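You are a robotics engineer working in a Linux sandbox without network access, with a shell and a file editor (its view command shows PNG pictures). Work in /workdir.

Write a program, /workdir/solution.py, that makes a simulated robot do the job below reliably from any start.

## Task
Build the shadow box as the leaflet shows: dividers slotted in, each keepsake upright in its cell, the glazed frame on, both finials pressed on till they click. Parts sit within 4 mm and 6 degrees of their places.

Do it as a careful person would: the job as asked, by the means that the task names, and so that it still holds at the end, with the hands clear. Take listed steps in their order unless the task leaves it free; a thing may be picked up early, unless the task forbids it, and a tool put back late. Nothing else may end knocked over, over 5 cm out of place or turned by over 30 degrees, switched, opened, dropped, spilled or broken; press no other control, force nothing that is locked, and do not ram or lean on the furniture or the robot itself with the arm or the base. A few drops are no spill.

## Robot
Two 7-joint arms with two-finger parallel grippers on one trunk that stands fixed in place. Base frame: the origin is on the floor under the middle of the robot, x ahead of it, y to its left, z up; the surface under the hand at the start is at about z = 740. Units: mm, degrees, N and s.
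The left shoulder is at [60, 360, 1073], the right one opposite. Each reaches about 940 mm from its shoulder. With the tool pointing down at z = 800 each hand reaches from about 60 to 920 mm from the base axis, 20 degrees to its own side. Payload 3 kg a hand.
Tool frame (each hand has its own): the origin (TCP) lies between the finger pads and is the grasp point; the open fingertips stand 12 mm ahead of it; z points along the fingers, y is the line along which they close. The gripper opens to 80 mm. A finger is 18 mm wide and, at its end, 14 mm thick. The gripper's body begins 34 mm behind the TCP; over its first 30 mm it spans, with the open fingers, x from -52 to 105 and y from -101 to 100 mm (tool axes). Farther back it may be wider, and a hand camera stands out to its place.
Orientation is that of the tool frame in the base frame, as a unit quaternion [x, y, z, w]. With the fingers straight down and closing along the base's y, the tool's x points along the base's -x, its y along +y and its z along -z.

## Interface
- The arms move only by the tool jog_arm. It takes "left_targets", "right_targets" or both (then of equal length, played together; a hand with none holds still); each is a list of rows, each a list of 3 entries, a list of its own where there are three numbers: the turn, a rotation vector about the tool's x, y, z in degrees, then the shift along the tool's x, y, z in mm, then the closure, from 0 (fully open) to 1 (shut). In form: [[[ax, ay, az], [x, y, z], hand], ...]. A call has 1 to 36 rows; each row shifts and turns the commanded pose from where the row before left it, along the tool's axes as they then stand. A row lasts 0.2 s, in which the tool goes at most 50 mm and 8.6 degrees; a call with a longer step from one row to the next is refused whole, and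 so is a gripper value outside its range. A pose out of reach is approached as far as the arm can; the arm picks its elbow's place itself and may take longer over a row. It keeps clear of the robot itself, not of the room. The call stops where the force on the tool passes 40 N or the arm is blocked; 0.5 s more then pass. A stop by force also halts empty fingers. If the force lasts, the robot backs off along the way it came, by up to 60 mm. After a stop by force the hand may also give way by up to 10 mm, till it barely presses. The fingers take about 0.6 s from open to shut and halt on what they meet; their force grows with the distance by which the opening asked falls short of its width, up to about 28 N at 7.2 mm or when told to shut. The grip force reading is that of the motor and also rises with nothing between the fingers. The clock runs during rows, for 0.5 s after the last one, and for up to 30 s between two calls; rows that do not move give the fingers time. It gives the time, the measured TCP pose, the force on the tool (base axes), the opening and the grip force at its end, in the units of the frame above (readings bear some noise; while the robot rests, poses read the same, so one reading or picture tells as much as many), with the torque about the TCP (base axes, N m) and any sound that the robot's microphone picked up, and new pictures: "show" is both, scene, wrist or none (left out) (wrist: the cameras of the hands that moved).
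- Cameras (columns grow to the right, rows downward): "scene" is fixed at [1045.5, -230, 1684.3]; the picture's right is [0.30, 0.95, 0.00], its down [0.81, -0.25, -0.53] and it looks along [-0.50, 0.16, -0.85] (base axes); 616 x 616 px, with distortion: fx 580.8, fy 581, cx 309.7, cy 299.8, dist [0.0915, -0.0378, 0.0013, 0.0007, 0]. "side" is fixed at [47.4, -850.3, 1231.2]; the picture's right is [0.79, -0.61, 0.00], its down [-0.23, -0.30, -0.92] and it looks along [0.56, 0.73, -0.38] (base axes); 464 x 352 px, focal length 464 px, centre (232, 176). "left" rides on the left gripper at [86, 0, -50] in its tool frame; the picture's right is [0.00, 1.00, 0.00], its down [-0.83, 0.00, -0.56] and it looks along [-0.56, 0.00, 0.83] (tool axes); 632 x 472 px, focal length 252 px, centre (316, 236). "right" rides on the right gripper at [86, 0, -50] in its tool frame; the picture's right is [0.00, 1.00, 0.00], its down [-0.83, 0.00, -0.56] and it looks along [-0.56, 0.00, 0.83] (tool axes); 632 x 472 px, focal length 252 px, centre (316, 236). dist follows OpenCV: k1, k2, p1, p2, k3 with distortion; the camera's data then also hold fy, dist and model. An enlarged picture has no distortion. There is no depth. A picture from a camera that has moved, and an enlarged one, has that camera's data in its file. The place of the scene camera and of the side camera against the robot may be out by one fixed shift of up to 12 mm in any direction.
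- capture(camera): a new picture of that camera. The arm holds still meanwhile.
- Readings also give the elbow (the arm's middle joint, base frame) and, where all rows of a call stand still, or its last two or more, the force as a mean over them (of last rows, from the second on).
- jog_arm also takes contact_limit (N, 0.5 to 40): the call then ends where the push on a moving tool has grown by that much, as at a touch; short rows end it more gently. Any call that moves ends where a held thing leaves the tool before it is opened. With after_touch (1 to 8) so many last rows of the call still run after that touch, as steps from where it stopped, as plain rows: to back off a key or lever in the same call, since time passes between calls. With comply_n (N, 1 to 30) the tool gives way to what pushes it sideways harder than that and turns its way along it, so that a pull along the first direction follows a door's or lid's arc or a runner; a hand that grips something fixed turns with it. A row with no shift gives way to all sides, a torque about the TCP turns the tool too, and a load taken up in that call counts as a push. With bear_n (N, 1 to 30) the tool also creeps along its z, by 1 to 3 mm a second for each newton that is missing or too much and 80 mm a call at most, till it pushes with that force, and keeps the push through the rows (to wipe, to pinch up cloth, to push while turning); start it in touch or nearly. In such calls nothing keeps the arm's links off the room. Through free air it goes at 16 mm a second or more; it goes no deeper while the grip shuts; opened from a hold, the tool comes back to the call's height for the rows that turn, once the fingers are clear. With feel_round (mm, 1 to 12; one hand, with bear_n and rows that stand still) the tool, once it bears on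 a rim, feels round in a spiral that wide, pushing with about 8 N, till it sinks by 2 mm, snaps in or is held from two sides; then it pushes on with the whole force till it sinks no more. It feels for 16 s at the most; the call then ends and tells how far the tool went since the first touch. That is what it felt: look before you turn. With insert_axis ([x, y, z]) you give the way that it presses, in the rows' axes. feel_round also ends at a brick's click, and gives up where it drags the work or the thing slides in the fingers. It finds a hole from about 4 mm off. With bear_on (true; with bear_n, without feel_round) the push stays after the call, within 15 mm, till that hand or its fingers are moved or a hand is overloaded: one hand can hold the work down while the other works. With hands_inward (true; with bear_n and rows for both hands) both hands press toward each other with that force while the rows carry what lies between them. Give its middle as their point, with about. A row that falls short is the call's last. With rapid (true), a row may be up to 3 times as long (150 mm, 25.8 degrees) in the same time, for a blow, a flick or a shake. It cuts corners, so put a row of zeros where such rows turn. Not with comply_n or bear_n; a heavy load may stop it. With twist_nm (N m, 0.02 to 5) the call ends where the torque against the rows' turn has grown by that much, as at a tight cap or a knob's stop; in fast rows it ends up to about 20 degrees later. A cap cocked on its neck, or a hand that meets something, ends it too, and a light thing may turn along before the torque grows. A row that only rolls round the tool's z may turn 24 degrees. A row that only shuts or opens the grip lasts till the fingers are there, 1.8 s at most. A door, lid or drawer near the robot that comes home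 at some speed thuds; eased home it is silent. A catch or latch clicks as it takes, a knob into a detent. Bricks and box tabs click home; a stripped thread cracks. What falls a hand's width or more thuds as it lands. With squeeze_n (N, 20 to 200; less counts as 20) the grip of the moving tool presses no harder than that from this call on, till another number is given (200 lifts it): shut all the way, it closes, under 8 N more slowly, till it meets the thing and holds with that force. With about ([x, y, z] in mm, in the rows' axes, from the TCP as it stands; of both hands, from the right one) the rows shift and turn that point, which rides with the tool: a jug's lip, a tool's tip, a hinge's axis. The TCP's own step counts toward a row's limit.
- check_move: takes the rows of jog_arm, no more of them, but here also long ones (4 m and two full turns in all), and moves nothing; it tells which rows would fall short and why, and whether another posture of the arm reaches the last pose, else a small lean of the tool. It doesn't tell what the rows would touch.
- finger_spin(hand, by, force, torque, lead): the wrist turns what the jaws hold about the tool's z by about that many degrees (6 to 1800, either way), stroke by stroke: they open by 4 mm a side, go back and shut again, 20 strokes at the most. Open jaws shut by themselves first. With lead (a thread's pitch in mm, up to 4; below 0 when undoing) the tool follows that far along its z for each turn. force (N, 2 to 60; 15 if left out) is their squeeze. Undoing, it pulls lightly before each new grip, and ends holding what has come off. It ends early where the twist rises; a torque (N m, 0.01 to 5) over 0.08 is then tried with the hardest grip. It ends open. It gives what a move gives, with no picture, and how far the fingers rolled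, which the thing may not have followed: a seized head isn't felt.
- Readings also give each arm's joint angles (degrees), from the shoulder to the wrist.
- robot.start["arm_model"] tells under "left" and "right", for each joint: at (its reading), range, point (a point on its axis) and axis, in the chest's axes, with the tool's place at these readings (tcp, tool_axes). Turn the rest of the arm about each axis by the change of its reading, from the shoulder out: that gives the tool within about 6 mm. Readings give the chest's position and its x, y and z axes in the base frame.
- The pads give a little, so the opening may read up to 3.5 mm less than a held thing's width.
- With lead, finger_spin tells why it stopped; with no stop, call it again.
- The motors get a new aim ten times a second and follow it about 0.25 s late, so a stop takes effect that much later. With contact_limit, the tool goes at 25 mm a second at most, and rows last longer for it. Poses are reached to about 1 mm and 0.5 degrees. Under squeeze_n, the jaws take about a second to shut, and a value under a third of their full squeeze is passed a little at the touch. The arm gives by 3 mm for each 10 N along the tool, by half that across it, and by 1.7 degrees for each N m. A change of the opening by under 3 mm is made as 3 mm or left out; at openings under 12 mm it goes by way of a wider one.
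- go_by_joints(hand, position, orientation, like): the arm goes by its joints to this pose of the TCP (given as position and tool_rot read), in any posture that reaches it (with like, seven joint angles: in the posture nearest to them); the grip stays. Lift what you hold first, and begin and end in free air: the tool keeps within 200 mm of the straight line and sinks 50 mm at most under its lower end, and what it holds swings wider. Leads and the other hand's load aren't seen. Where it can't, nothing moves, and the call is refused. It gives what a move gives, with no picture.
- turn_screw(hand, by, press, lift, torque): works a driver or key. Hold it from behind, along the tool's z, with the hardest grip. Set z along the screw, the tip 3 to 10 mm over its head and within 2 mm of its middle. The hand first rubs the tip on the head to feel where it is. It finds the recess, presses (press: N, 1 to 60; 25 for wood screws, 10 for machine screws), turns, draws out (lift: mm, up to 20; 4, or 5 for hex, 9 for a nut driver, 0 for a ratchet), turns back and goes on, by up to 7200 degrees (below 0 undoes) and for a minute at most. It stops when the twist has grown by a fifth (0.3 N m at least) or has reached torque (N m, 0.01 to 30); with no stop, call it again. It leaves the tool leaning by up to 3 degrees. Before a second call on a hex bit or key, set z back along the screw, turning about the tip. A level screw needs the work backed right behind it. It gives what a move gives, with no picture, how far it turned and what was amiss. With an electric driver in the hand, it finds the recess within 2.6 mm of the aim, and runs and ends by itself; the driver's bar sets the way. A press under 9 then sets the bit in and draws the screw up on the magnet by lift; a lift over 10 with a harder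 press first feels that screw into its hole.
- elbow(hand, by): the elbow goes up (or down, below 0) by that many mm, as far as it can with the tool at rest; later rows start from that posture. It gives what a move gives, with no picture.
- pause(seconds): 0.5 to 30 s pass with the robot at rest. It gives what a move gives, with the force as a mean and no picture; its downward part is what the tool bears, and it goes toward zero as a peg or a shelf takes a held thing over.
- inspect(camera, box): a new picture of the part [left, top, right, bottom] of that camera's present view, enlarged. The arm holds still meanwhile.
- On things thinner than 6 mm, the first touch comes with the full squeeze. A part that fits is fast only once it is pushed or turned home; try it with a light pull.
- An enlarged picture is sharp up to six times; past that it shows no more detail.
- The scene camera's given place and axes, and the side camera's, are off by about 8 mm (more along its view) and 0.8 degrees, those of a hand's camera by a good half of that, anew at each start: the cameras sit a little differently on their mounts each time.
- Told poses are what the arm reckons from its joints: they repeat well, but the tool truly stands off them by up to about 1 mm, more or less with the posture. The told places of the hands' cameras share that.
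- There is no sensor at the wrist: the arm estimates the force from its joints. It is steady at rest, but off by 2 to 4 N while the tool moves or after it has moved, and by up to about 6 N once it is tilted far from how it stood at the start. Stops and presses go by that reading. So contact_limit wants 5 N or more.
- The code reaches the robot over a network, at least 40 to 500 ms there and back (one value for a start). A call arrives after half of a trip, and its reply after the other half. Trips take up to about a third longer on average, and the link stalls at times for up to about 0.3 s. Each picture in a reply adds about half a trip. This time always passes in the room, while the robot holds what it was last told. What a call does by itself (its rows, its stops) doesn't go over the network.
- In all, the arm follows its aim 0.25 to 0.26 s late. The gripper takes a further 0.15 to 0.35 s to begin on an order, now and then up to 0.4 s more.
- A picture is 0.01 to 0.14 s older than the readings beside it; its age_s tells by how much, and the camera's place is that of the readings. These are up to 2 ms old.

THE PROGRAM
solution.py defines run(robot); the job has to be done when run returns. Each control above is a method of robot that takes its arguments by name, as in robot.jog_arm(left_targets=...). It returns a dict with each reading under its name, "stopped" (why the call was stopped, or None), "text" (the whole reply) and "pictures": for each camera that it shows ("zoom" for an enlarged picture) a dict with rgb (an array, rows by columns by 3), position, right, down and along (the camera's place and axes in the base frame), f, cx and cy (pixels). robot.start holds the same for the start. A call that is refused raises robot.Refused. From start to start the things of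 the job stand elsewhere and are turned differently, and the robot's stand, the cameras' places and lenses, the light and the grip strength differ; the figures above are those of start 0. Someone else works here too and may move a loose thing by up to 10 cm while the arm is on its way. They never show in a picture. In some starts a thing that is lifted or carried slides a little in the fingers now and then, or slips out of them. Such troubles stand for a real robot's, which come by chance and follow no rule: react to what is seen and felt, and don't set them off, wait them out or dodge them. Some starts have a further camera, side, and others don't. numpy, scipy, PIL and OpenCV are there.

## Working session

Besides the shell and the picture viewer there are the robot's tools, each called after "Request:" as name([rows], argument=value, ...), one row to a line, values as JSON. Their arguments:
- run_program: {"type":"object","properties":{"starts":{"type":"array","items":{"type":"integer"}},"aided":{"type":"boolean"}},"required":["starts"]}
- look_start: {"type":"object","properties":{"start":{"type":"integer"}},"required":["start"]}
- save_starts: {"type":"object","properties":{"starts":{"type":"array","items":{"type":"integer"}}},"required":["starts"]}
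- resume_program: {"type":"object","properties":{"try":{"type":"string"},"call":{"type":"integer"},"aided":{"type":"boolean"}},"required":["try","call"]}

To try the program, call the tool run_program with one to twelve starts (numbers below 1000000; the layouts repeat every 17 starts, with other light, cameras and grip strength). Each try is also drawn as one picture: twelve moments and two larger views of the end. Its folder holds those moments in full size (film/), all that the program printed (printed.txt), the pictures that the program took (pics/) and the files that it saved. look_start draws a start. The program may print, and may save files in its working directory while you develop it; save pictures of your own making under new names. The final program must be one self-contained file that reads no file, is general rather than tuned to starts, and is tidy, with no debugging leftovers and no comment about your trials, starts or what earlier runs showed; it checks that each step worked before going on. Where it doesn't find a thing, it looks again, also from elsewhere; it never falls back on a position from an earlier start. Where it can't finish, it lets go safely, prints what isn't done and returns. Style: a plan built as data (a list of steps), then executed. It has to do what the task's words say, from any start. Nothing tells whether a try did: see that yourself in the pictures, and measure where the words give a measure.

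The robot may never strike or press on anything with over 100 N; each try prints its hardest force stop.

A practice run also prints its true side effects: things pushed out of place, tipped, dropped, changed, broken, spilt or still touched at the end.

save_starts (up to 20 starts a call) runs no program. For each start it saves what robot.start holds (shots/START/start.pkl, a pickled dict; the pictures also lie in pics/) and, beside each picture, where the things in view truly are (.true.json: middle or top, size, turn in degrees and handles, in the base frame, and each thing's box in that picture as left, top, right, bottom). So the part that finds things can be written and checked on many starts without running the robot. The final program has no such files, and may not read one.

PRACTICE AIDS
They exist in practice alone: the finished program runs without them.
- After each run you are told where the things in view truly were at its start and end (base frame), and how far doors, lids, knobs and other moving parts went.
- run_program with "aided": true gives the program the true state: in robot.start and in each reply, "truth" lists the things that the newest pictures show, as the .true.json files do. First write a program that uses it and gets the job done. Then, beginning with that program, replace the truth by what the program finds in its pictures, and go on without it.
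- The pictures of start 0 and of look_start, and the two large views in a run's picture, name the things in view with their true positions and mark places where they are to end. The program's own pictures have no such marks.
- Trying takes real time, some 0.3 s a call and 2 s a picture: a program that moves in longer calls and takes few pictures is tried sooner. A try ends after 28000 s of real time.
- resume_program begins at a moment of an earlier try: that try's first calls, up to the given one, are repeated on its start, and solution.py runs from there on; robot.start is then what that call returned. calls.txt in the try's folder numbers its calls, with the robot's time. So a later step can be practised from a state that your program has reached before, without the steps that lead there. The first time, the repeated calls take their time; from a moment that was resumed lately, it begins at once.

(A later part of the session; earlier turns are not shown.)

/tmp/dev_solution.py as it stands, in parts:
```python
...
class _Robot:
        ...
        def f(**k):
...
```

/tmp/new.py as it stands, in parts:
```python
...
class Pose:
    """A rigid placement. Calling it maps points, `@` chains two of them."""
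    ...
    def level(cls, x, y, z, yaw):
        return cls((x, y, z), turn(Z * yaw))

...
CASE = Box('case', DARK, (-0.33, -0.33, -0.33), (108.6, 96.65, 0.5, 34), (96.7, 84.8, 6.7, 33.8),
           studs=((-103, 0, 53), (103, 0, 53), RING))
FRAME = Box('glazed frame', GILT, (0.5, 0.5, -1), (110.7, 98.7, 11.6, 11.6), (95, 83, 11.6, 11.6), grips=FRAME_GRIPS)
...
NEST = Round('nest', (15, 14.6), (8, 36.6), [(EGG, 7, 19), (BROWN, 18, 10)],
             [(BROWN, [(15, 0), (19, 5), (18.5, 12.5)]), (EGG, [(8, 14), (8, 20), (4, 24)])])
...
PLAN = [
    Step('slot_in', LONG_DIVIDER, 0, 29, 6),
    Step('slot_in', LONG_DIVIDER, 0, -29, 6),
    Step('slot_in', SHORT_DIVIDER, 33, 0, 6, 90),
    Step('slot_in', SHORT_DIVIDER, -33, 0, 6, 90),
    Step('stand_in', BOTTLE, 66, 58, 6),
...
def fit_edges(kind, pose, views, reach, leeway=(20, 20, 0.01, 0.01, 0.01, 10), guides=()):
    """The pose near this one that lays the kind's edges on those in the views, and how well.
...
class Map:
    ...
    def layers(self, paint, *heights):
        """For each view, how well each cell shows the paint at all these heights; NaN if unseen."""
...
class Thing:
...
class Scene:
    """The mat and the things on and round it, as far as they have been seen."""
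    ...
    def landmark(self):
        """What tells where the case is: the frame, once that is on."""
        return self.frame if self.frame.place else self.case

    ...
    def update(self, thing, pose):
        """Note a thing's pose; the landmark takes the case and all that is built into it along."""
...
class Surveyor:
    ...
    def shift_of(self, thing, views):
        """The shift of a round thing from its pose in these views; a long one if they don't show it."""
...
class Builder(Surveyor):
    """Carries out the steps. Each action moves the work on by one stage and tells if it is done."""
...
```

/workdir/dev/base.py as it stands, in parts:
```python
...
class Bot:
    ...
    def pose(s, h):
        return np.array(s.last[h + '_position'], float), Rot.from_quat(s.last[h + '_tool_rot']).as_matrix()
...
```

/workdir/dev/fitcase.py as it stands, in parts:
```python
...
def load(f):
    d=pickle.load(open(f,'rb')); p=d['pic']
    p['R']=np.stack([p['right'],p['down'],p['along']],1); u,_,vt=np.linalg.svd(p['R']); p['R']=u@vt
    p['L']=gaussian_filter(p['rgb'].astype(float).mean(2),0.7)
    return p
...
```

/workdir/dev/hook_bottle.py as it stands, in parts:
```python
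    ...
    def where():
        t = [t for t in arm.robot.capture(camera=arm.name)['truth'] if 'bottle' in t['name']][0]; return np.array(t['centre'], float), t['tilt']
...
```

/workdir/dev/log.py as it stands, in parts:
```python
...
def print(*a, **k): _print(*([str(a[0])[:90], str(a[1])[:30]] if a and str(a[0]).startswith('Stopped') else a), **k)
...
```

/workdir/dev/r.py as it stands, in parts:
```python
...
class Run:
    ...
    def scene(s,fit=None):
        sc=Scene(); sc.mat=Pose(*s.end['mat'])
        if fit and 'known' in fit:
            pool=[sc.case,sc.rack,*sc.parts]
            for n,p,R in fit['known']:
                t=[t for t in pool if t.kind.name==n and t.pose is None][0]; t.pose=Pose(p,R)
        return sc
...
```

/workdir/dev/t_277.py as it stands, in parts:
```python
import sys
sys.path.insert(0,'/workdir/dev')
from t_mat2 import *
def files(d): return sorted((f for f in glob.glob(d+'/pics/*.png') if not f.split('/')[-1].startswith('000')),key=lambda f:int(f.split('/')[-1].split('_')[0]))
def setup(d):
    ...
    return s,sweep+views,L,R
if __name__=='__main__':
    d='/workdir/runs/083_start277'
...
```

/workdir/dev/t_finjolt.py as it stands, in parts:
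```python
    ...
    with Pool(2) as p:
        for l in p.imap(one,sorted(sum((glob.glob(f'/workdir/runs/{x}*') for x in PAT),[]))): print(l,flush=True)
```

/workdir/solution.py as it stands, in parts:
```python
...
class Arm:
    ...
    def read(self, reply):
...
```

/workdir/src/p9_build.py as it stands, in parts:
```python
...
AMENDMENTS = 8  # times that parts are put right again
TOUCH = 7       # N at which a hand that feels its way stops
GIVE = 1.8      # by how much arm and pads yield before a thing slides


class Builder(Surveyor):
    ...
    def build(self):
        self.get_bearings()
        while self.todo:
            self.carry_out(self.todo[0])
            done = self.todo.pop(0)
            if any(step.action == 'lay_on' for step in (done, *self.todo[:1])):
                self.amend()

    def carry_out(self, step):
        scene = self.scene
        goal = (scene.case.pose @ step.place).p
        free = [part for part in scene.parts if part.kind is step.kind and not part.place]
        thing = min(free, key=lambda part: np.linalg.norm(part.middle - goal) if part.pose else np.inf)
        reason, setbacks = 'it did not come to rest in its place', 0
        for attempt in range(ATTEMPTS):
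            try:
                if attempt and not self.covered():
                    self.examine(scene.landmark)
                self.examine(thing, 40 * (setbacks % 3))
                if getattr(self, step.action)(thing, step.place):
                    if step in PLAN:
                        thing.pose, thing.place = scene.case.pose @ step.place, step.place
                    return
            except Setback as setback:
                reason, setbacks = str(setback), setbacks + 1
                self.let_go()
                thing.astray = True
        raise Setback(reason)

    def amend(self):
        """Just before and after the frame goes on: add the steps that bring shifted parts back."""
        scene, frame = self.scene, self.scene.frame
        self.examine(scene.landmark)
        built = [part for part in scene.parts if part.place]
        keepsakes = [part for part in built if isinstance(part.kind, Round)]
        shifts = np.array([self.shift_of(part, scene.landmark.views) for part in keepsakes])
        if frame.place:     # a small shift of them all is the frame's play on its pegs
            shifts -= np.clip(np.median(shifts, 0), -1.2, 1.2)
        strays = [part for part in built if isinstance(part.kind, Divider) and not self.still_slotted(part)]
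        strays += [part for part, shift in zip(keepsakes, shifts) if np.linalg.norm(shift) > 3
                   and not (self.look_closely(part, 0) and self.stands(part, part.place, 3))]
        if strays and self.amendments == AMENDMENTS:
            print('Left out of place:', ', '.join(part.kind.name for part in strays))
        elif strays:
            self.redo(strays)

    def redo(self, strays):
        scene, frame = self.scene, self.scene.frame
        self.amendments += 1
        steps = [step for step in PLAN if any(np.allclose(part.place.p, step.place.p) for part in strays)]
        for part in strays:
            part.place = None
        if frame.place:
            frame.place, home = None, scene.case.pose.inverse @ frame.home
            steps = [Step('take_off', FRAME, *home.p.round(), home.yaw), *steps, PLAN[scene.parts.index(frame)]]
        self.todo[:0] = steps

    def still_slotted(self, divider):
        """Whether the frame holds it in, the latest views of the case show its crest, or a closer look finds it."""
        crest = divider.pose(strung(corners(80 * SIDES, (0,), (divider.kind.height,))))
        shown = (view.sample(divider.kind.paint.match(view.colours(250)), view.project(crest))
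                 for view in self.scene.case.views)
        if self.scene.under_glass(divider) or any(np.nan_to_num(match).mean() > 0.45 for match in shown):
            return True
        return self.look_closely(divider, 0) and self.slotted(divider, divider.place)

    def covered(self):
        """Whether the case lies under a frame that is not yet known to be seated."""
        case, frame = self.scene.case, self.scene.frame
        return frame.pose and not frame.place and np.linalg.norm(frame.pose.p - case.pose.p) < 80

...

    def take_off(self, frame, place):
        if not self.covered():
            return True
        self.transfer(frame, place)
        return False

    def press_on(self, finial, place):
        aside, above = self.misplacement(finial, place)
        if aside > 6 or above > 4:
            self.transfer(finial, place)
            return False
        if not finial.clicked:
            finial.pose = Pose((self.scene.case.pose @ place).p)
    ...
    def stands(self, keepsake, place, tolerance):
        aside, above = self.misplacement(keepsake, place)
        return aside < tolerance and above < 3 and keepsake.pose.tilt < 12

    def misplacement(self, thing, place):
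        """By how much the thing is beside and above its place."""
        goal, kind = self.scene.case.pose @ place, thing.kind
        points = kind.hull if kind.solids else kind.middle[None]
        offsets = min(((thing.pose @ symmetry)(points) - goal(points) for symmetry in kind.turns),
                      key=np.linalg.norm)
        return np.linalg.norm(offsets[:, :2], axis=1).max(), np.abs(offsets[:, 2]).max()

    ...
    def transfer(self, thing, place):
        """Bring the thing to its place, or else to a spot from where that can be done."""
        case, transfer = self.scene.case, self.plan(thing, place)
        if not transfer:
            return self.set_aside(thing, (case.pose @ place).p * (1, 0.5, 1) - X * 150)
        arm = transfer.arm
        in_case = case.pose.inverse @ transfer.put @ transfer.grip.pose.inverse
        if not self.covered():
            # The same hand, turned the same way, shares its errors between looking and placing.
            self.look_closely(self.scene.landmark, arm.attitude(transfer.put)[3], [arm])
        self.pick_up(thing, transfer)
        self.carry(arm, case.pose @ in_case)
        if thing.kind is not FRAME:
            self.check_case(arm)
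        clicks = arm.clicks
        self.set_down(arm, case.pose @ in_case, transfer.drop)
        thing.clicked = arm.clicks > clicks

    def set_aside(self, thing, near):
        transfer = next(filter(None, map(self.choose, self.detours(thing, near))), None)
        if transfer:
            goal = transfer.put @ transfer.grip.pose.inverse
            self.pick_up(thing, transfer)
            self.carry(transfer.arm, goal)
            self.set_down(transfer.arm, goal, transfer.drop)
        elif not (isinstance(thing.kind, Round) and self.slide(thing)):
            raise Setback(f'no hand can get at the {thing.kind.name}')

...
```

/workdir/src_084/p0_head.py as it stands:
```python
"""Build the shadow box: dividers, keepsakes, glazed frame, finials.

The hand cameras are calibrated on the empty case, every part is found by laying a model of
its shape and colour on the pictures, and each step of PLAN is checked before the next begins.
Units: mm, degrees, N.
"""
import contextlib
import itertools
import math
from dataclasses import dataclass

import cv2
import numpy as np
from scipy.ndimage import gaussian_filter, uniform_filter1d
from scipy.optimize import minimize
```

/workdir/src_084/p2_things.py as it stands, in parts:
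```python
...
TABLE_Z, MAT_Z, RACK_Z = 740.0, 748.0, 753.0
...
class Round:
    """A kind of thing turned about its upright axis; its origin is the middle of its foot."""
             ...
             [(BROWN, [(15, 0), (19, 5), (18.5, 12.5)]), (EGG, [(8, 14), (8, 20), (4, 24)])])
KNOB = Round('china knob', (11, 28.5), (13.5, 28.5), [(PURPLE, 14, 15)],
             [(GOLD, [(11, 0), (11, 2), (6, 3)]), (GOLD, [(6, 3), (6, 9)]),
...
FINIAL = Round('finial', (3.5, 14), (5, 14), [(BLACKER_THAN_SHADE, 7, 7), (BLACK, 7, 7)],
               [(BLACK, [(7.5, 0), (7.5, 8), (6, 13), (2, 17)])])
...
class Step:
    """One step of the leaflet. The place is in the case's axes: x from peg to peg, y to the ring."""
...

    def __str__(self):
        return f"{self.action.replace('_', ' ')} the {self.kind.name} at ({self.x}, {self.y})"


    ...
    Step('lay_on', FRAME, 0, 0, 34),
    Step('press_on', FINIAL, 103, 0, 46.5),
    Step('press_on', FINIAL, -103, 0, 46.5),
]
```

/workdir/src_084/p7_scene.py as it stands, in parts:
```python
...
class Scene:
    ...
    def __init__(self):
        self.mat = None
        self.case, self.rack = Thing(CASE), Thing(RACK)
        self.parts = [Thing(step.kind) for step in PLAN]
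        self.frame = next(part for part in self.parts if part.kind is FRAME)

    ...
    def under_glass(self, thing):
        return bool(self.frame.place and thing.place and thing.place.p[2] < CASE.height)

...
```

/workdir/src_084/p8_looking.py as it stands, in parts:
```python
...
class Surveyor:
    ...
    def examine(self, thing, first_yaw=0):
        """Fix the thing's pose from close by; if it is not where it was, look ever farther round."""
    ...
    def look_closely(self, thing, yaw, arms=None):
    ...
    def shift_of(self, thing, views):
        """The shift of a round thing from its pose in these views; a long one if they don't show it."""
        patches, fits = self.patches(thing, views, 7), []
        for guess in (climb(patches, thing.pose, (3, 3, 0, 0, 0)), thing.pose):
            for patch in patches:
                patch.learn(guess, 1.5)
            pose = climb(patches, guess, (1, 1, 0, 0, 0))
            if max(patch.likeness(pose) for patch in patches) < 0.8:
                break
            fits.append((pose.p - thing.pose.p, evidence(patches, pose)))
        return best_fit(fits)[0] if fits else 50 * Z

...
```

View /tmp/m.png

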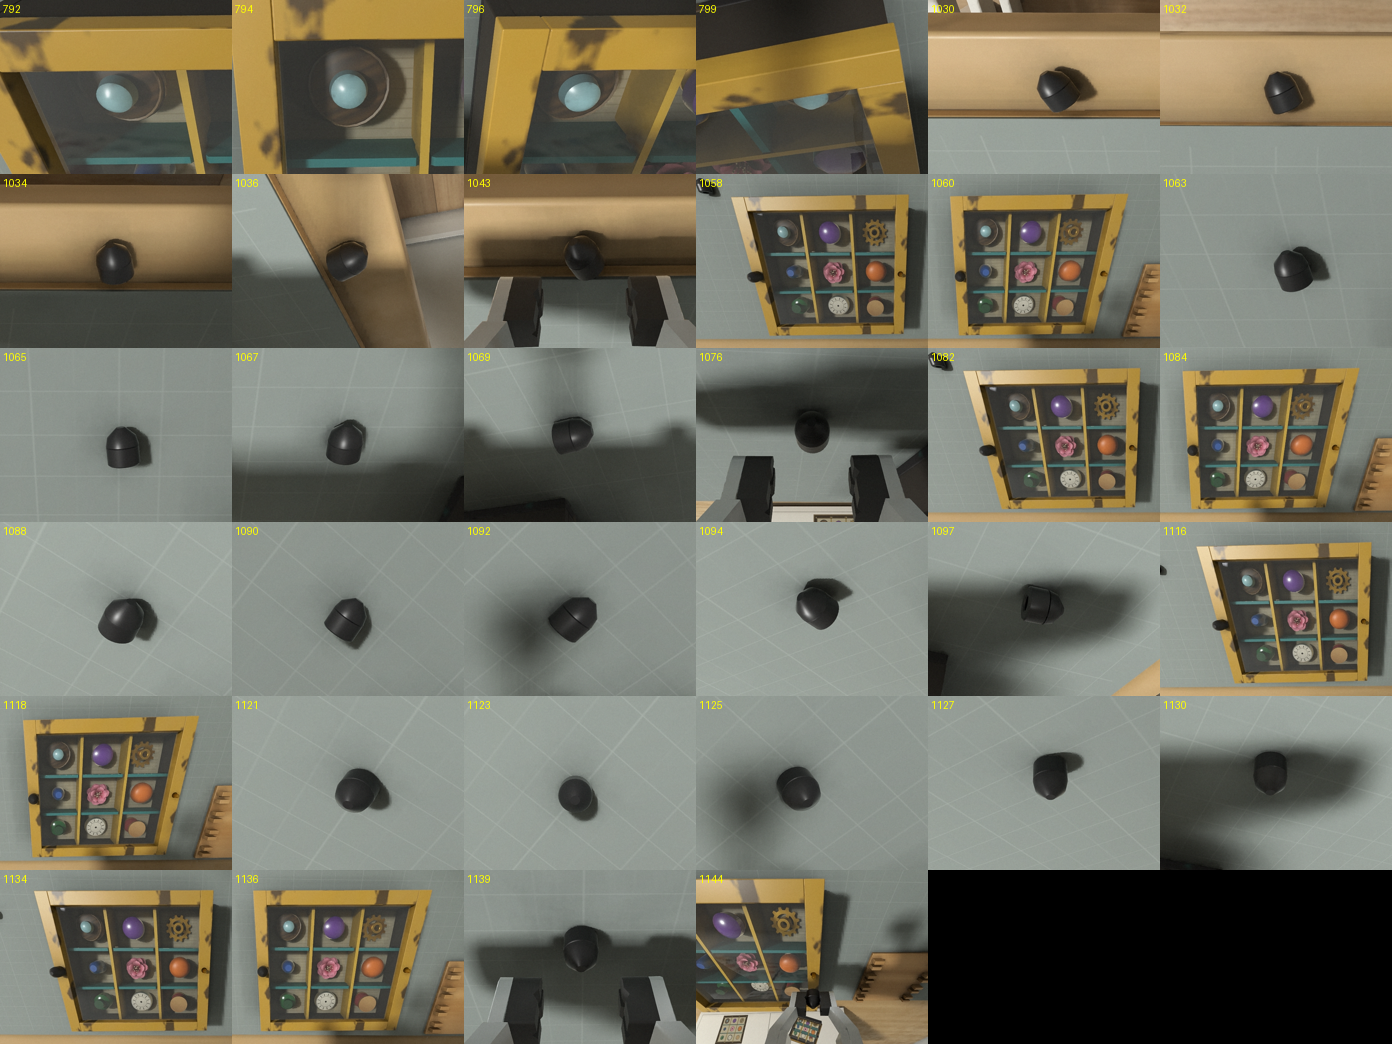

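```bash
cd /workdir && cat > dev/t_glass.py <<'EOF'
"""collect the landmark pairs (open case and under glass) of clean runs"""
import sys,warnings,re
warnings.filterwarnings('ignore')
PAT=sys.argv[1:]
sys.path.insert(0,'/workdir/dev')
from t_277 import *
def one(d):
  try:
    r=setup(d)
    if not r: return None
    s0,views,L,R=r
    case=s0.scene.case.pose; case=case@Pose.level(0,0,0,180*(case.yaw>0))
    fs=files(d); J=[json.load(open(f[:-4]+'.json')) for f in fs]
    pairs=[]; i=len(fs)-1
    while i>max(30,len(fs)-130):
        if all('zoom' in fs[k] and J[k]['f']<480 for k in (i,i-1)): pairs.append((i-1,i)); i-=2
        else: i-=1
    rows=[]; opened=0
    for pr in pairs:
        best=None
        for arm in (L,R):
            vs=[load(fs[k],arm) for k in pr]
            for kind,place in ((FRAME,PLAN[13].place),(CASE,Pose())):
                p,q=fit_edges(kind,case@place,vs,9)
                q+=0.2*(kind is FRAME and q>0.55)
                if not best or q>best[0]: best=q,p@place.inverse,arm,kind
        q,p,arm,kind=best
        if q<0.5: continue
        case=p; opened+=kind is CASE
        rows.append(dict(files=[fs[k] for k in pr],case=(p.p,p.R),arm=arm.name,glass=kind is FRAME,q=q))
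        if opened==3: break
    return d,{a.name:(a.mount.p,a.mount.R,a.zeros,a.white_balance) for a in (L,R)},(s0.scene.mat.p,s0.scene.mat.R),rows[::-1]
  except Exception as e: print(d,repr(e))
if __name__=='__main__':
    with Pool(2) as p: res=[r for r in p.imap(one,sorted(sum((glob.glob(f'/workdir/runs/{x}*') for x in PAT),[]))) if r]
    res=[r for r in res if any(x['glass'] for x in r[3])]
    pickle.dump(res,open('/tmp/glass.pkl','wb'))
    for r in res: print(r[0][-12:],' '.join(f"{x['files'][0].split('/')[-1][:-9]}{'G' if x['glass'] else 'o'}{x['arm'][0]}" for x in r[3]))
EOF
cat > dev/t_glass2.py <<'EOF'
import sys,warnings
warnings.filterwarnings('ignore')
sys.path.insert(0,'/workdir/dev')
from t_277 import *
RES=pickle.load(open('/tmp/glass.pkl','rb'))
def state(r,row):
    d,arms,mat,_=r; arm=A(row['arm']); m=arms[row['arm']]; arm.mount=Pose(*m[:2]); arm.zeros,arm.white_balance=m[2:]
    b=Builder.__new__(Builder); b.scene=sc=Scene(); sc.mat=Pose(*mat)
    for part,step in list(zip(sc.parts,PLAN))[:13+row['glass']]: part.place=step.place
    case=Pose(*row['case']); sc.update(sc.landmark,case@(sc.landmark.place or Pose()))
    sc.landmark.views=[load(f,arm) for f in row['files']]
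    return b
def one(r):
    out=[]; rows=r[3]; g=[i for i,x in enumerate(rows) if x['glass']]
    for i in sorted({max(0,g[0]-2),g[0],g[min(1,len(g)-1)],g[-1]}):
        b=state(r,rows[i]); out.append((rows[i]['glass'],np.array([b.shift_of(k,b.scene.landmark.views) for k in b.scene.parts[4:13]])))
    return r[0][-12:],out
if __name__=='__main__':
    N=[s.kind.name[-5:] for s in PLAN[4:13]]
    with Pool(2) as p: res=p.map(one,RES,1)
    pickle.dump(res,open('/tmp/glass2.pkl','wb')); n=k=0
    for name,out in res:
        base=out[0][1]; txt=[]
        for gl,sh in out:
            e=sh-(np.clip(np.median(sh,0),-1.2,1.2) if gl else 0); m=np.linalg.norm(e,axis=1); n+=gl; k+=gl and (m>3).any()
            txt.append(('G' if gl else 'o')+' '+' '.join(f'{N[i]} {m[i]:.1f}({np.linalg.norm(base[i]):.1f})' for i in np.where(m>2.7)[0]))
        if any(len(t)>2 for t in txt): print(name,' | '.join(txt))
    print(k,'of',n)
EOF
time python dev/t_glass.py 082 083 084; time python dev/t_glass2.py
```

```text
082_start257 706ol 713or 719or 739Gr 744Gr 763Gr 784Gr 811Gr 834Gr
082_start258 732or 737or 744or 767Gr 772Gr 787Gr 810Gl 838Gr 862Gl
082_start260 778or 783or 791or 813Gr 818Gr 839Gr 863Gr 891Gr 915Gr
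082_start261 871or 876or 882or 903Gr 908Gr 923Gr 944Gr 980Gr 1006Gr
082_start262 847ol 859ol 881or 904Gr 909Gr 931Gr 956Gr 988Gr 1012Gr
082_start263 695or 700or 708or 733Gr 738Gr 758Gr 780Gr 906Gr 930Gr 964Gr 982Gr 1010Gr
082_start264 738ol 751ol 758or 787Gr
082_start265 698ol 705or 711or 736Gr 741Gr 756Gr 781Gr 815Gr 840Gr
082_start266 693ol 700or 708or 728Gr 733Gr 749Gr 773Gr 810Gr 832Gr
082_start267 683ol 690or 696or 719Gr 724Gr 739Gr 764Gr 800Gr 822Gr
082_start268 729ol 755ol 767ol 805Gl 810Gr 826Gl 851Gl 882Gr 909Gr
083_start259 688ol 695or 704or 726Gr 731Gr 747Gr 771Gr 808Gr 834Gr
083_start264 704ol 711or 717or 742Gr 747Gr 762Gr 785Gr 817Gr 838Gr
083_start269 712ol 720or 726or 749Gr 754Gr 769Gr 792Gr 825Gr 849Gr
083_start270 709or 714ol 723or 747Gr 753Gr 768Gr 796Gr 828Gr 851Gr
083_start271 889ol 896or 902or 927Gr 932Gr 947Gr 972Gr 1004Gl 1029Gl
083_start272 730or 742or 756or 779Gr 784Gr 799Gr 818Gr 850Gr 875Gr
083_start273 841or 846or 852or 876Gr 881Gr 896Gr 921Gr 950Gr 975Gr
083_start274 728ol 735or 741or 766Gr 771Gr 788Gr 814Gr 845Gr 871Gr
083_start275 732or 737ol 744or 770Gr 775Gr 790Gr 815Gr 847Gr 871Gr
083_start276 643or 710or 718or 739Gr 745Gr 760Gr 783Gr 819Gr 845Gr
083_start278 844ol 851or 859or 883Gr 888Gr 903Gr 928Gr 969Gr 996Gr
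084_start271 750ol 757or 763or 785Gr 790Gr 805Gr 830Gr 866Gl 886Gl
084_start277 693or 705or 711or 744Gr 749Gr 769Gr 795Gr 829Gr 866Gr 883Gr 912Gr
084_start279 762or 774or 789or 811Gr 816Gr 832Gr 856Gr 888Gr 914Gr
084_start280 844or 849or 858or 882Gr 887Gr 907Gr 932Gr 1058Gr 1082Gr 1116Gr 1134Gr 1155Gr
084_start282 842ol 849or 855or 877Gr 882Gr 897Gr 919Gr 956Gr 987Gr
084_start283 710ol 724or 732or 757Gr 762Gr 778Gr 800Gr 832Gr 852Gr
084_start284 694ol 704or 712or 737Gr 743Gr 758Gr 783Gr 823Gr 848Gr
084_start285 705ol 717ol 733or 758Gr 763Gr 778Gr 799Gr 827Gr 850Gr
084_start286 724or 729or 735or 758Gr 763Gr 778Gr 803Gr 838Gr 862Gr
084_start287 849or 854or 863or 885Gr 890Gr 905Gr 931Gr 967Gr 992Gr
084_start288 979ol 986or 992ol 1013Gr 1018Gr 1034Gr 1058Gr 1093Gl 1115Gl
082_start257 o  face 50.0(50.0)  reel 50.0(50.0) imble 50.0(50.0) rose 50.0(50.0) stool 50.0(50.0) nest 50.0(50.0)  knob 50.0(50.0) cog 50.0(50.0) | G  | G  | G 
082_start258 o ottle 50.0(50.0)  face 50.0(50.0)  reel 50.0(50.0) imble 50.0(50.0) rose 50.0(50.0) stool 50.0(50.0) nest 50.0(50.0)  knob 50.0(50.0) cog 50.0(50.0) | G ottle 5.0(50.0)  face 3.3(50.0) imble 4.8(50.0) stool 7.2(50.0) nest 2.9(50.0)  knob 3.2(50.0) | G ottle 4.9(50.0)  face 3.1(50.0) imble 4.8(50.0) stool 7.3(50.0) nest 2.7(50.0)  knob 3.2(50.0) | G ottle 50.0(50.0)  face 3.8(50.0)  reel 5.5(50.0) imble 4.3(50.0) stool 5.9(50.0)  knob 3.6(50.0)
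082_start260 o ottle 50.0(50.0)  face 50.0(50.0)  reel 50.0(50.0) imble 50.0(50.0) rose 50.0(50.0) stool 50.0(50.0) nest 50.0(50.0)  knob 50.0(50.0) cog 50.0(50.0) | G  | G  | G 
082_start261 o  reel 50.0(50.0) rose 3.5(3.5) stool 3.7(3.7) cog 50.0(50.0) | G  | G  | G 
082_start262 o imble 3.0(3.0) | G imble 3.0(3.0) | G imble 2.9(3.0) | G 
082_start263 o  face 50.0(50.0)  reel 50.0(50.0) imble 50.0(50.0) rose 50.0(50.0) stool 50.0(50.0) nest 50.0(50.0)  knob 50.0(50.0) cog 50.0(50.0) | G  | G  | G 
082_start264 o  | G nest 3.2(1.2)
082_start265 o ottle 50.0(50.0)  face 50.0(50.0)  reel 50.0(50.0) imble 50.0(50.0) rose 50.0(50.0) stool 50.0(50.0) nest 50.0(50.0)  knob 50.0(50.0) cog 50.0(50.0) | G  | G  | G 
082_start266 o  face 50.0(50.0)  reel 50.0(50.0) imble 50.0(50.0) rose 50.0(50.0) stool 50.0(50.0) nest 50.0(50.0)  knob 50.0(50.0) cog 50.0(50.0) | G  | G  | G 
082_start267 o  face 50.0(50.0)  reel 50.0(50.0) imble 50.0(50.0) rose 50.0(50.0) stool 50.0(50.0) nest 50.0(50.0)  knob 50.0(50.0) cog 50.0(50.0) | G  | G  | G 
083_start259 o  face 50.0(50.0)  reel 50.0(50.0) imble 50.0(50.0) rose 50.0(50.0) stool 50.0(50.0) nest 50.0(50.0)  knob 50.0(50.0) cog 50.0(50.0) | G  | G  | G 
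083_start264 o  face 50.0(50.0)  reel 50.0(50.0) imble 50.0(50.0) rose 50.0(50.0) stool 50.0(50.0) nest 50.0(50.0)  knob 50.0(50.0) cog 50.0(50.0) | G  | G  | G 
083_start269 o  face 50.0(50.0)  reel 50.0(50.0) imble 50.0(50.0) rose 50.0(50.0) stool 50.0(50.0) nest 50.0(50.0)  knob 50.0(50.0) cog 50.0(50.0) | G  | G  | G 
083_start270 o ottle 50.0(50.0)  face 50.0(50.0)  reel 50.0(50.0) imble 50.0(50.0) rose 50.0(50.0) stool 50.0(50.0) nest 50.0(50.0)  knob 50.0(50.0) cog 50.0(50.0) | G  | G  | G nest 4.1(50.0)
083_start271 o ottle 50.0(50.0)  face 50.0(50.0)  reel 50.0(50.0) imble 50.0(50.0) rose 50.0(50.0) stool 50.0(50.0) nest 50.0(50.0)  knob 50.0(50.0) cog 50.0(50.0) | G  | G  | G 
083_start273 o  reel 50.0(50.0) imble 3.1(3.1) stool 5.9(5.9) nest 3.3(3.3) cog 50.0(50.0) | G  | G  | G 
083_start274 o ottle 50.0(50.0)  face 50.0(50.0)  reel 50.0(50.0) imble 50.0(50.0) rose 50.0(50.0) stool 50.0(50.0) nest 50.0(50.0)  knob 50.0(50.0) cog 50.0(50.0) | G  | G  | G 
083_start275 o ottle 50.0(50.0)  face 50.0(50.0)  reel 50.0(50.0) imble 50.0(50.0) rose 50.0(50.0) stool 50.0(50.0) nest 50.0(50.0)  knob 50.0(50.0) cog 50.0(50.0) | G  reel 50.0(50.0) imble 4.9(50.0) rose 2.8(50.0) stool 7.6(50.0)  knob 3.7(50.0) | G ottle 2.9(50.0)  reel 50.0(50.0) imble 4.8(50.0) rose 2.7(50.0) stool 7.7(50.0)  knob 3.7(50.0) | G ottle 3.0(50.0)  reel 50.0(50.0) imble 4.3(50.0) stool 7.6(50.0)  knob 3.0(50.0)
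083_start276 o  face 50.0(50.0)  reel 50.0(50.0) imble 50.0(50.0) rose 50.0(50.0) stool 50.0(50.0) nest 50.0(50.0)  knob 50.0(50.0) cog 50.0(50.0) | G  | G  | G 
083_start278 o ottle 50.0(50.0)  face 50.0(50.0)  reel 50.0(50.0) imble 50.0(50.0) rose 50.0(50.0) stool 50.0(50.0) nest 50.0(50.0)  knob 50.0(50.0) cog 50.0(50.0) | G  | G  | G 
084_start271 o ottle 50.0(50.0)  face 50.0(50.0)  reel 50.0(50.0) imble 50.0(50.0) rose 50.0(50.0) stool 50.0(50.0) nest 50.0(50.0)  knob 50.0(50.0) cog 50.0(50.0) | G  | G  | G 
084_start279 o  | G  | G  | G ottle 4.1(0.5) imble 3.3(1.5)
084_start280 o  face 50.0(50.0)  reel 50.0(50.0) imble 50.0(50.0) rose 50.0(50.0) stool 50.0(50.0) nest 50.0(50.0)  knob 50.0(50.0) cog 50.0(50.0) | G nest 2.9(50.0) | G nest 3.7(50.0) | G 
084_start282 o ottle 50.0(50.0)  face 50.0(50.0)  reel 50.0(50.0) imble 50.0(50.0) rose 50.0(50.0) stool 50.0(50.0) nest 50.0(50.0)  knob 50.0(50.0) cog 50.0(50.0) | G  | G  | G 
084_start283 o ottle 50.0(50.0)  face 50.0(50.0)  reel 50.0(50.0) imble 50.0(50.0) rose 50.0(50.0) stool 50.0(50.0) nest 50.0(50.0)  knob 50.0(50.0) cog 50.0(50.0) | G  | G  | G 
084_start284 o  face 50.0(50.0)  reel 50.0(50.0) imble 50.0(50.0) rose 50.0(50.0) stool 50.0(50.0) nest 50.0(50.0)  knob 50.0(50.0) cog 50.0(50.0) | G  | G  | G 
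084_start286 o  reel 50.0(50.0) rose 4.2(4.2) stool 4.0(4.0) cog 50.0(50.0) | G  | G  | G 
084_start287 o ottle 50.0(50.0)  face 50.0(50.0)  reel 50.0(50.0) imble 50.0(50.0) rose 50.0(50.0) stool 50.0(50.0) nest 50.0(50.0)  knob 50.0(50.0) cog 50.0(50.0) | G  | G  | G nest 4.1(50.0)
084_start288 o ottle 50.0(50.0)  face 50.0(50.0)  reel 50.0(50.0) imble 50.0(50.0) rose 50.0(50.0) stool 50.0(50.0) nest 50.0(50.0)  knob 50.0(50.0) cog 50.0(50.0) | G  | G nest 3.6(50.0) | G 
12 of 97
real	2m26.095s
user	4m40.361s
sys	0m1.609s

real	1m32.880s
user	2m46.935s
sys	0m12.374s
```

```bash
cd /workdir && cat > dev/t_glass3.py <<'EOF'
import sys,warnings,dataclasses
warnings.filterwarnings('ignore')
sys.path.insert(0,'/workdir/dev')
from t_glass2 import *
E=dataclasses.replace(NEST,layers=NEST.layers[1:])
def one(r):
    out=[]
    for row in r[3]:
        if not row['glass']: continue
        b=state(r,row); n=b.scene.parts[10]; vs=b.scene.landmark.views
        out.append([b.shift_of(t,vs) for t in (n,Thing(E,n.pose),b.scene.parts[11])])
    return r[0][-12:],np.array(out)
if __name__=='__main__':
    with Pool(2) as p:
        for name,a in p.imap(one,[r for r in RES if r[0][-3:] not in('258','275')]):
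            d=a[:,:2]-a[:,2:]; m=np.median(d,0)
            print(name,'whole max %.1f scatter %.1f | egg max %.1f scatter %.1f | bias'%tuple(x for k in (0,1) for x in (np.linalg.norm(a[:,k],axis=1).max(),np.linalg.norm(d[:,k]-m[k],axis=1).max())),(m[1]-m[0])[:2])
EOF
time python dev/t_glass3.py; cat dev/hook_amend.py
```

```text
082_start257 whole max 0.9 scatter 0.3 | egg max 0.5 scatter 0.2 | bias [-0.3 -0.3]
082_start260 whole max 3.5 scatter 0.4 | egg max 3.1 scatter 0.3 | bias [-0.3 -0.1]
082_start261 whole max 1.3 scatter 0.2 | egg max 1.1 scatter 0.2 | bias [ 0.  -0.3]
082_start262 whole max 0.8 scatter 0.3 | egg max 0.9 scatter 0.2 | bias [-0.2 -0.2]
082_start263 whole max 1.9 scatter 0.1 | egg max 1.6 scatter 0.2 | bias [-0.1 -0.3]
082_start264 whole max 2.3 scatter 0.0 | egg max 2.2 scatter 0.0 | bias [-1.5 -4.2]
082_start265 whole max 1.4 scatter 0.2 | egg max 1.1 scatter 0.1 | bias [-0.2 -0.3]
082_start266 whole max 1.9 scatter 0.4 | egg max 2.6 scatter 0.2 | bias [-0.3 -0.7]
082_start267 whole max 2.3 scatter 0.2 | egg max 2.1 scatter 0.3 | bias [-0.1 -0.2]
082_start268 whole max 1.4 scatter 0.2 | egg max 1.3 scatter 0.2 | bias [-0.2 -0.1]
083_start259 whole max 1.4 scatter 0.2 | egg max 1.6 scatter 0.2 | bias [-0.2 -0.1]
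083_start264 whole max 2.2 scatter 3.1 | egg max 3.1 scatter 0.2 | bias [-0.2 -0.9]
083_start269 whole max 1.1 scatter 0.5 | egg max 1.2 scatter 0.4 | bias [-0.1 -0. ]
083_start270 whole max 4.2 scatter 6.0 | egg max 2.5 scatter 0.2 | bias [-0.  -0.3]
083_start271 whole max 1.5 scatter 0.3 | egg max 1.6 scatter 0.3 | bias [ 0.1 -0.1]
083_start272 whole max 2.0 scatter 0.2 | egg max 2.2 scatter 0.2 | bias [ 0.  -0.5]
083_start273 whole max 3.0 scatter 0.2 | egg max 3.0 scatter 0.1 | bias [-0.1 -0.1]
083_start274 whole max 1.2 scatter 0.2 | egg max 1.2 scatter 0.2 | bias [-0.1 -0.4]
083_start276 whole max 0.2 scatter 0.2 | egg max 0.5 scatter 0.2 | bias [-0.1 -0.3]
083_start278 whole max 0.8 scatter 0.1 | egg max 0.7 scatter 0.1 | bias [-0.1 -0.2]
084_start271 whole max 1.5 scatter 0.6 | egg max 1.4 scatter 0.4 | bias [ 0.2 -0.3]
084_start277 whole max 0.5 scatter 0.2 | egg max 0.6 scatter 0.3 | bias [-0.4 -0.1]
084_start279 whole max 0.5 scatter 0.9 | egg max 0.8 scatter 0.9 | bias [-0.1 -0.1]
084_start280 whole max 3.6 scatter 3.4 | egg max 1.2 scatter 0.2 | bias [-0.2 -0.5]
084_start282 whole max 0.9 scatter 0.2 | egg max 0.7 scatter 0.2 | bias [-0.  -0.2]
084_start283 whole max 0.7 scatter 0.2 | egg max 0.7 scatter 0.1 | bias [-0.1 -0.1]
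084_start284 whole max 0.8 scatter 0.2 | egg max 1.1 scatter 0.1 | bias [-0.1 -0.3]
084_start285 whole max 1.8 scatter 0.3 | egg max 2.0 scatter 0.2 | bias [ 0.1 -0.3]
084_start286 whole max 1.6 scatter 0.6 | egg max 1.4 scatter 0.5 | bias [-0.1 -0.4]
084_start287 whole max 3.2 scatter 3.3 | egg max 1.0 scatter 0.2 | bias [-0.1 -0.1]
084_start288 whole max 3.8 scatter 2.7 | egg max 2.0 scatter 0.3 | bias [-0.1 -2. ]

_co = Builder.carry_out; _S = dict(off=0, amends=0, slot=0)
def _carry_out(s, step):
    if step.kind is KNOB and _S['off'] < 2:
        _S['off'] += 1
        _co(s, Step(step.action, step.kind, step.x + 5.5 * (-1) ** _S['off'], step.y, step.z))
        t = next(p for p in s.scene.parts if p.kind is KNOB); t.pose, t.place = s.scene.case.pose @ step.place, step.place
    else: _co(s, step)
Builder.carry_out = _carry_out
_am = Builder.amend
def _amend(s):
    _S['amends'] += 1
    if _S['amends'] == 2: return _log('AMEND skipped')
    _am(s); _log('AMEND', [str(t) for t in s.todo]); _SUM.append(f'A{len(s.todo)}')
Builder.amend = _amend
_ss = Builder.still_slotted
def _slotted(s, d):
    _S['slot'] += 1
    return _S['slot'] != 3 and _ss(s, d)
Builder.still_slotted = _slotted
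real	0m47.396s
user	1m25.803s
sys	0m6.588s
```

```bash
cd /workdir && python - <<'EOF'
def sub(f,*pairs):
    s=open(f).read()
    for a,b in pairs:
        assert s.count(a)==1,(f,a)
        s=s.replace(a,b)
    open(f,'w').write(s)
sub('src/p0_head.py',("from dataclasses import dataclass\n","from dataclasses import dataclass, replace\n"))
sub('src/p2_things.py',
("KNOB = Round('china knob'","NEST_EGG = replace(NEST, layers=NEST.layers[1:])    # all of the nest that stands out behind glass\nKNOB = Round('china knob'"),
("    Step('press_on', FINIAL, 103, 0, 46.5),\n","    Step('set_on', FINIAL, 103, 0, 46.5),\n    Step('set_on', FINIAL, -103, 0, 46.5),\n    Step('press_on', FINIAL, 103, 0, 46.5),\n"),
('''    def __str__(self):
        return f"{self.action''','''    def leads_to(self, place):
        return np.allclose(self.place.p, place.p)

    def __str__(self):
        return f"{self.action'''))
sub('src/p7_scene.py',("[Thing(step.kind) for step in PLAN]","[Thing(step.kind) for step in PLAN if step.action != 'press_on']"))
sub('src/p8_looking.py',
('''        patches, fits = self.patches(thing, views, 7), []
''','''        if thing.kind is NEST and self.scene.under_glass(thing):
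            thing = replace(thing, kind=NEST_EGG)
        patches, fits = self.patches(thing, views, 7), []
'''))
s=open('src/p9_build.py').read()
old_amend=s[s.index("    def amend(self):"):s.index("    def still_slotted(self")]
sub('src/p9_build.py',
('''            done = self.todo.pop(0)
            if any(step.action == 'lay_on' for step in (done, *self.todo[:1])):
                self.amend()
''','''            done = self.todo.pop(0)
            if self.todo and self.todo[0].action in CLOSING - {done.action}:
                self.amend()
        if strays := self.strays():
            print('Left out of place:', ', '.join(part.kind.name for part in strays))
'''),
('''GIVE = 1.8      # by how much arm and pads yield before a thing slides
''','''GIVE = 1.8      # by how much arm and pads yield before a thing slides
CLOSING = {'lay_on', 'set_on', 'press_on'}      # stages before which all that is in the case is checked again
'''),
('''        free = [part for part in scene.parts if part.kind is step.kind and not part.place]
        thing = min(free, key=lambda part: np.linalg.norm(part.middle - goal) if part.pose else np.inf)
        reason, setbacks = ''','''        alike = [part for part in scene.parts if part.kind is step.kind]
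        free = [part for part in alike if not part.place or step.leads_to(part.place)]
        thing = min(free or alike, key=lambda part: np.linalg.norm(part.middle - goal) if part.pose else np.inf)
        thing.place = None
        reason, setbacks = '''),
(old_amend,'''    def amend(self):
        """Add the steps that open the box and bring shifted parts back, as long as no finial is fast."""
        scene = self.scene
        covers = [part for part in scene.parts if part.place and part.kind in (FRAME, FINIAL)]
        fast = any(part.clicked for part in covers if part.kind is FINIAL)
        if fast or self.amendments == AMENDMENTS or not (strays := self.strays()):
            return
        self.amendments += 1
        self.todo[:0] = [step for step in PLAN
                         if step not in self.todo and any(step.leads_to(part.place) for part in strays + covers)]
        for part in covers:
            spot = scene.case.pose.inverse @ part.home if part.kind is FRAME else part.place
            self.todo.insert(0, Step('take_off', part.kind, *spot.p.round(1), spot.yaw))
        for part in strays:
            part.place = None

    def strays(self):
        """The dividers and keepsakes that have left their places."""
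        scene = self.scene
        self.examine(scene.landmark)
        built = [part for part in scene.parts if part.place]
        keepsakes = [part for part in built if isinstance(part.kind, Round)]
        shifts = np.array([self.shift_of(part, scene.landmark.views) for part in keepsakes])
        if scene.frame.place:     # a small shift of them all is the frame's play on its pegs
            shifts -= np.clip(np.median(shifts, 0), -1.2, 1.2)
        dividers = [part for part in built if isinstance(part.kind, Divider) and not self.still_slotted(part)]
        return dividers + [part for part, shift in zip(keepsakes, shifts) if np.linalg.norm(shift) > 3
                           and not (self.look_closely(part, 0) and self.stands(part, part.place, 3))]

'''),
('''    def take_off(self, frame, place):
        if not self.covered():
            return True
        self.transfer(frame, place)
        return False

    def press_on(self, finial, place):
        aside, above = self.misplacement(finial, place)
        if aside > 6 or above > 4:
            self.transfer(finial, place)
            return False
''','''    def take_off(self, part, place):
        """A finial goes from this place to a free spot, the frame goes back to this place."""
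        if part.kind is FINIAL and part.pose.p[2] > MAT_Z + 20:
            self.set_aside(part, place)
        elif part.kind is FRAME and self.covered():
            self.transfer(part, place)
        else:
            return True
        return False

    def set_on(self, finial, place):
        aside, above = self.misplacement(finial, place)
        if aside < 6 and above < 4:
            return True
        self.transfer(finial, place)
        return False

    def press_on(self, finial, place):
        if not self.set_on(finial, place):
            return False
'''),
("            return self.set_aside(thing, (case.pose @ place).p * (1, 0.5, 1) - X * 150)\n","            return self.set_aside(thing, place)\n"),
('''    def set_aside(self, thing, near):
''','''    def set_aside(self, thing, place):
        """Bring the thing to a free spot between this place and the robot."""
        near = (self.scene.case.pose @ place).p * (1, 0.5, 1) - X * 150
'''))
EOF
python dev/mk.py final; awk 'length>120' solution.py; sed -n '/^class Builder/,/def stands/p' solution.py; ls runs/081_start300 runs/078_start303; grep -n "STEP 1[2-5]" runs/081_start30?/log.txt runs/078_start30[34]/log.txt | head -40
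```

```text
class Builder(Surveyor):
    """Carries out the steps. Each action moves the work on by one stage and tells if it is done."""

    def __init__(self, robot):
        super().__init__(robot)
        self.todo, self.amendments = list(PLAN), 0

    def build(self):
        self.get_bearings()
        while self.todo:
            self.carry_out(self.todo[0])
            done = self.todo.pop(0)
            if self.todo and self.todo[0].action in CLOSING - {done.action}:
                self.amend()
        if strays := self.strays():
            print('Left out of place:', ', '.join(part.kind.name for part in strays))

    def carry_out(self, step):
        scene = self.scene
        goal = (scene.case.pose @ step.place).p
        alike = [part for part in scene.parts if part.kind is step.kind]
        free = [part for part in alike if not part.place or step.leads_to(part.place)]
        thing = min(free or alike, key=lambda part: np.linalg.norm(part.middle - goal) if part.pose else np.inf)
        thing.place = None
        reason, setbacks = 'it did not come to rest in its place', 0
        for attempt in range(ATTEMPTS):
            try:
                if attempt and not self.covered():
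                    self.examine(scene.landmark)
                self.examine(thing, 40 * (setbacks % 3))
                if getattr(self, step.action)(thing, step.place):
                    if step in PLAN:
                        thing.pose, thing.place = scene.case.pose @ step.place, step.place
                    return
            except Setback as setback:
                reason, setbacks = str(setback), setbacks + 1
                self.let_go()
                thing.astray = True
        raise Setback(reason)

    def amend(self):
        """Add the steps that open the box and bring shifted parts back, as long as no finial is fast."""
        scene = self.scene
        covers = [part for part in scene.parts if part.place and part.kind in (FRAME, FINIAL)]
        fast = any(part.clicked for part in covers if part.kind is FINIAL)
        if fast or self.amendments == AMENDMENTS or not (strays := self.strays()):
            return
        self.amendments += 1
        self.todo[:0] = [step for step in PLAN
                         if step not in self.todo and any(step.leads_to(part.place) for part in strays + covers)]
        for part in covers:
            spot = scene.case.pose.inverse @ part.home if part.kind is FRAME else part.place
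            self.todo.insert(0, Step('take_off', part.kind, *spot.p.round(1), spot.yaw))
        for part in strays:
            part.place = None

    def strays(self):
        """The dividers and keepsakes that have left their places."""
        scene = self.scene
        self.examine(scene.landmark)
        built = [part for part in scene.parts if part.place]
        keepsakes = [part for part in built if isinstance(part.kind, Round)]
        shifts = np.array([self.shift_of(part, scene.landmark.views) for part in keepsakes])
        if scene.frame.place:     # a small shift of them all is the frame's play on its pegs
            shifts -= np.clip(np.median(shifts, 0), -1.2, 1.2)
        dividers = [part for part in built if isinstance(part.kind, Divider) and not self.still_slotted(part)]
        return dividers + [part for part, shift in zip(keepsakes, shifts) if np.linalg.norm(shift) > 3
                           and not (self.look_closely(part, 0) and self.stands(part, part.place, 3))]

    def still_slotted(self, divider):
        """Whether the frame holds it in, the latest views of the case show its crest, or a closer look finds it."""
        crest = divider.pose(strung(corners(80 * SIDES, (0,), (divider.kind.height,))))
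        shown = (view.sample(divider.kind.paint.match(view.colours(250)), view.project(crest))
                 for view in self.scene.case.views)
        if self.scene.under_glass(divider) or any(np.nan_to_num(match).mean() > 0.45 for match in shown):
            return True
        return self.look_closely(divider, 0) and self.slotted(divider, divider.place)

    def covered(self):
        """Whether the case lies under a frame that is not yet known to be seated."""
        case, frame = self.scene.case, self.scene.frame
        return frame.pose and not frame.place and np.linalg.norm(frame.pose.p - case.pose.p) < 80

    # ------------------------------------------------------------ the leaflet's actions

    def slot_in(self, divider, place):
        if self.slotted(divider, place):
            return True
        self.transfer(divider, place)
        return False

    def stand_in(self, keepsake, place):
        if self.stands(keepsake, place, 2.5):
            return True
        if not (self.stands(keepsake, place, 27) and not self.plan(keepsake, place) and self.slide(keepsake)):
            self.transfer(keepsake, place)
        return False

    def lay_on(self, frame, place):
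        """Only with both pegs through its holes does the frame lie flat on the rim."""
        aside, above = self.misplacement(frame, place)
        if aside > 10 or above > 2.5:
            if self.covered() and frame.home:     # it may have shifted the case, which it now hides
                place = self.scene.case.pose.inverse @ frame.home
            self.transfer(frame, place)
            return False
        goal = self.scene.case.pose @ place
        frame.place = place
        self.scene.update(frame, Pose.level(*frame.pose.p[:2], goal.p[2], wrapped(frame.pose.yaw, goal.yaw, 180)))
        return True

    def take_off(self, part, place):
        """A finial goes from this place to a free spot, the frame goes back to this place."""
        if part.kind is FINIAL and part.pose.p[2] > MAT_Z + 20:
            self.set_aside(part, place)
        elif part.kind is FRAME and self.covered():
            self.transfer(part, place)
        else:
            return True
        return False

    def set_on(self, finial, place):
        aside, above = self.misplacement(finial, place)
        if aside < 6 and above < 4:
            return True
        self.transfer(finial, place)
        return False

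    def press_on(self, finial, place):
        if not self.set_on(finial, place):
            return False
        if not finial.clicked:
            finial.pose = Pose((self.scene.case.pose @ place).p)
            arm = self.touch(finial, self.choose(Planner(self.scene, finial).presses(self.arms)))
            clicks = arm.clicks
            for force in (20, 26, 30):
                if arm.clicks == clicks:
                    arm.move(arm.aim, rest=10, bear_n=force)
            self.back_off(arm)
            finial.clicked, finial.presses = arm.clicks > clicks, finial.presses + 1
        if not finial.clicked and finial.presses == 3:
            print('A finial is on its peg and pressed hard, but no click was heard.')
            return True
        return finial.clicked

    def slotted(self, divider, place):
        """Being longer than the hollow, a divider stands on the floor only if it is in its slots."""
        aside, above = self.misplacement(divider, place)
        return aside < 6 and above < 2.5

    def stands(self, keepsake, place, tolerance):
runs/078_start303:
calls.txt
film
film.png
log.pkl
log.txt
pics
printed.txt
solution.py
states.pkl

runs/081_start300:
calls.txt
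film
film.png
log.pkl
log.txt
pics
printed.txt
solution.py
states.pkl
runs/081_start300/log.txt:278:[552] STEP 13 stand in the china knob at (-5.5, -58)
runs/081_start300/log.txt:297:[592] STEP 12 stand in the cog at (-66, -58)
runs/081_start300/log.txt:340:[661] STEP 13 stand in the china knob at (5.5, -58)
runs/081_start301/log.txt:294:[593] STEP 13 stand in the china knob at (-5.5, -58)
runs/081_start301/log.txt:313:[638] STEP 12 stand in the cog at (-66, -58)
runs/081_start301/log.txt:376:[740] STEP 13 stand in the china knob at (5.5, -58)
runs/081_start301/log.txt:411:[805] STEP 13 lay on the glazed frame at (0, 0)
runs/081_start301/log.txt:447:[850] STEP 13 take off the glazed frame at (273.0, 28.0)
runs/081_start301/log.txt:497:[916] STEP 13 lay on the glazed frame at (0, 0)
runs/081_start301/log.txt:531:[954] STEP 14 press on the finial at (103, 0)
runs/081_start301/log.txt:555:[1006] STEP 15 press on the finial at (-103, 0)
runs/081_start302/log.txt:272:[562] STEP 13 stand in the china knob at (-5.5, -58)
runs/081_start302/log.txt:291:[600] STEP 12 stand in the cog at (-66, -58)
runs/081_start302/log.txt:332:[664] STEP 13 stand in the china knob at (5.5, -58)
runs/081_start302/log.txt:427:[835] STEP 13 lay on the glazed frame at (0, 0)
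runs/081_start302/log.txt:463:[885] STEP 13 take off the glazed frame at (371.0, 24.0)
runs/081_start302/log.txt:513:[950] STEP 13 lay on the glazed frame at (0, 0)
runs/081_start302/log.txt:547:[990] STEP 14 press on the finial at (103, 0)
runs/081_start302/log.txt:571:[1043] STEP 15 press on the finial at (-103, 0)
runs/078_start303/log.txt:378:[863] STEP 13 lay on the glazed frame at (0, 0)
runs/078_start303/log.txt:399:[898] STEP 14 press on the finial at (103, 0)
runs/078_start303/log.txt:428:[957] STEP 15 press on the finial at (-103, 0)
runs/078_start304/log.txt:421:[861] STEP 12 stand in the cog at (-66, -58)
runs/078_start304/log.txt:440:[900] STEP 13 lay on the glazed frame at (0, 0)
runs/078_start304/log.txt:461:[936] STEP 14 press on the finial at (103, 0)
runs/078_start304/log.txt:488:[994] STEP 15 press on the finial at (-103, 0)
```

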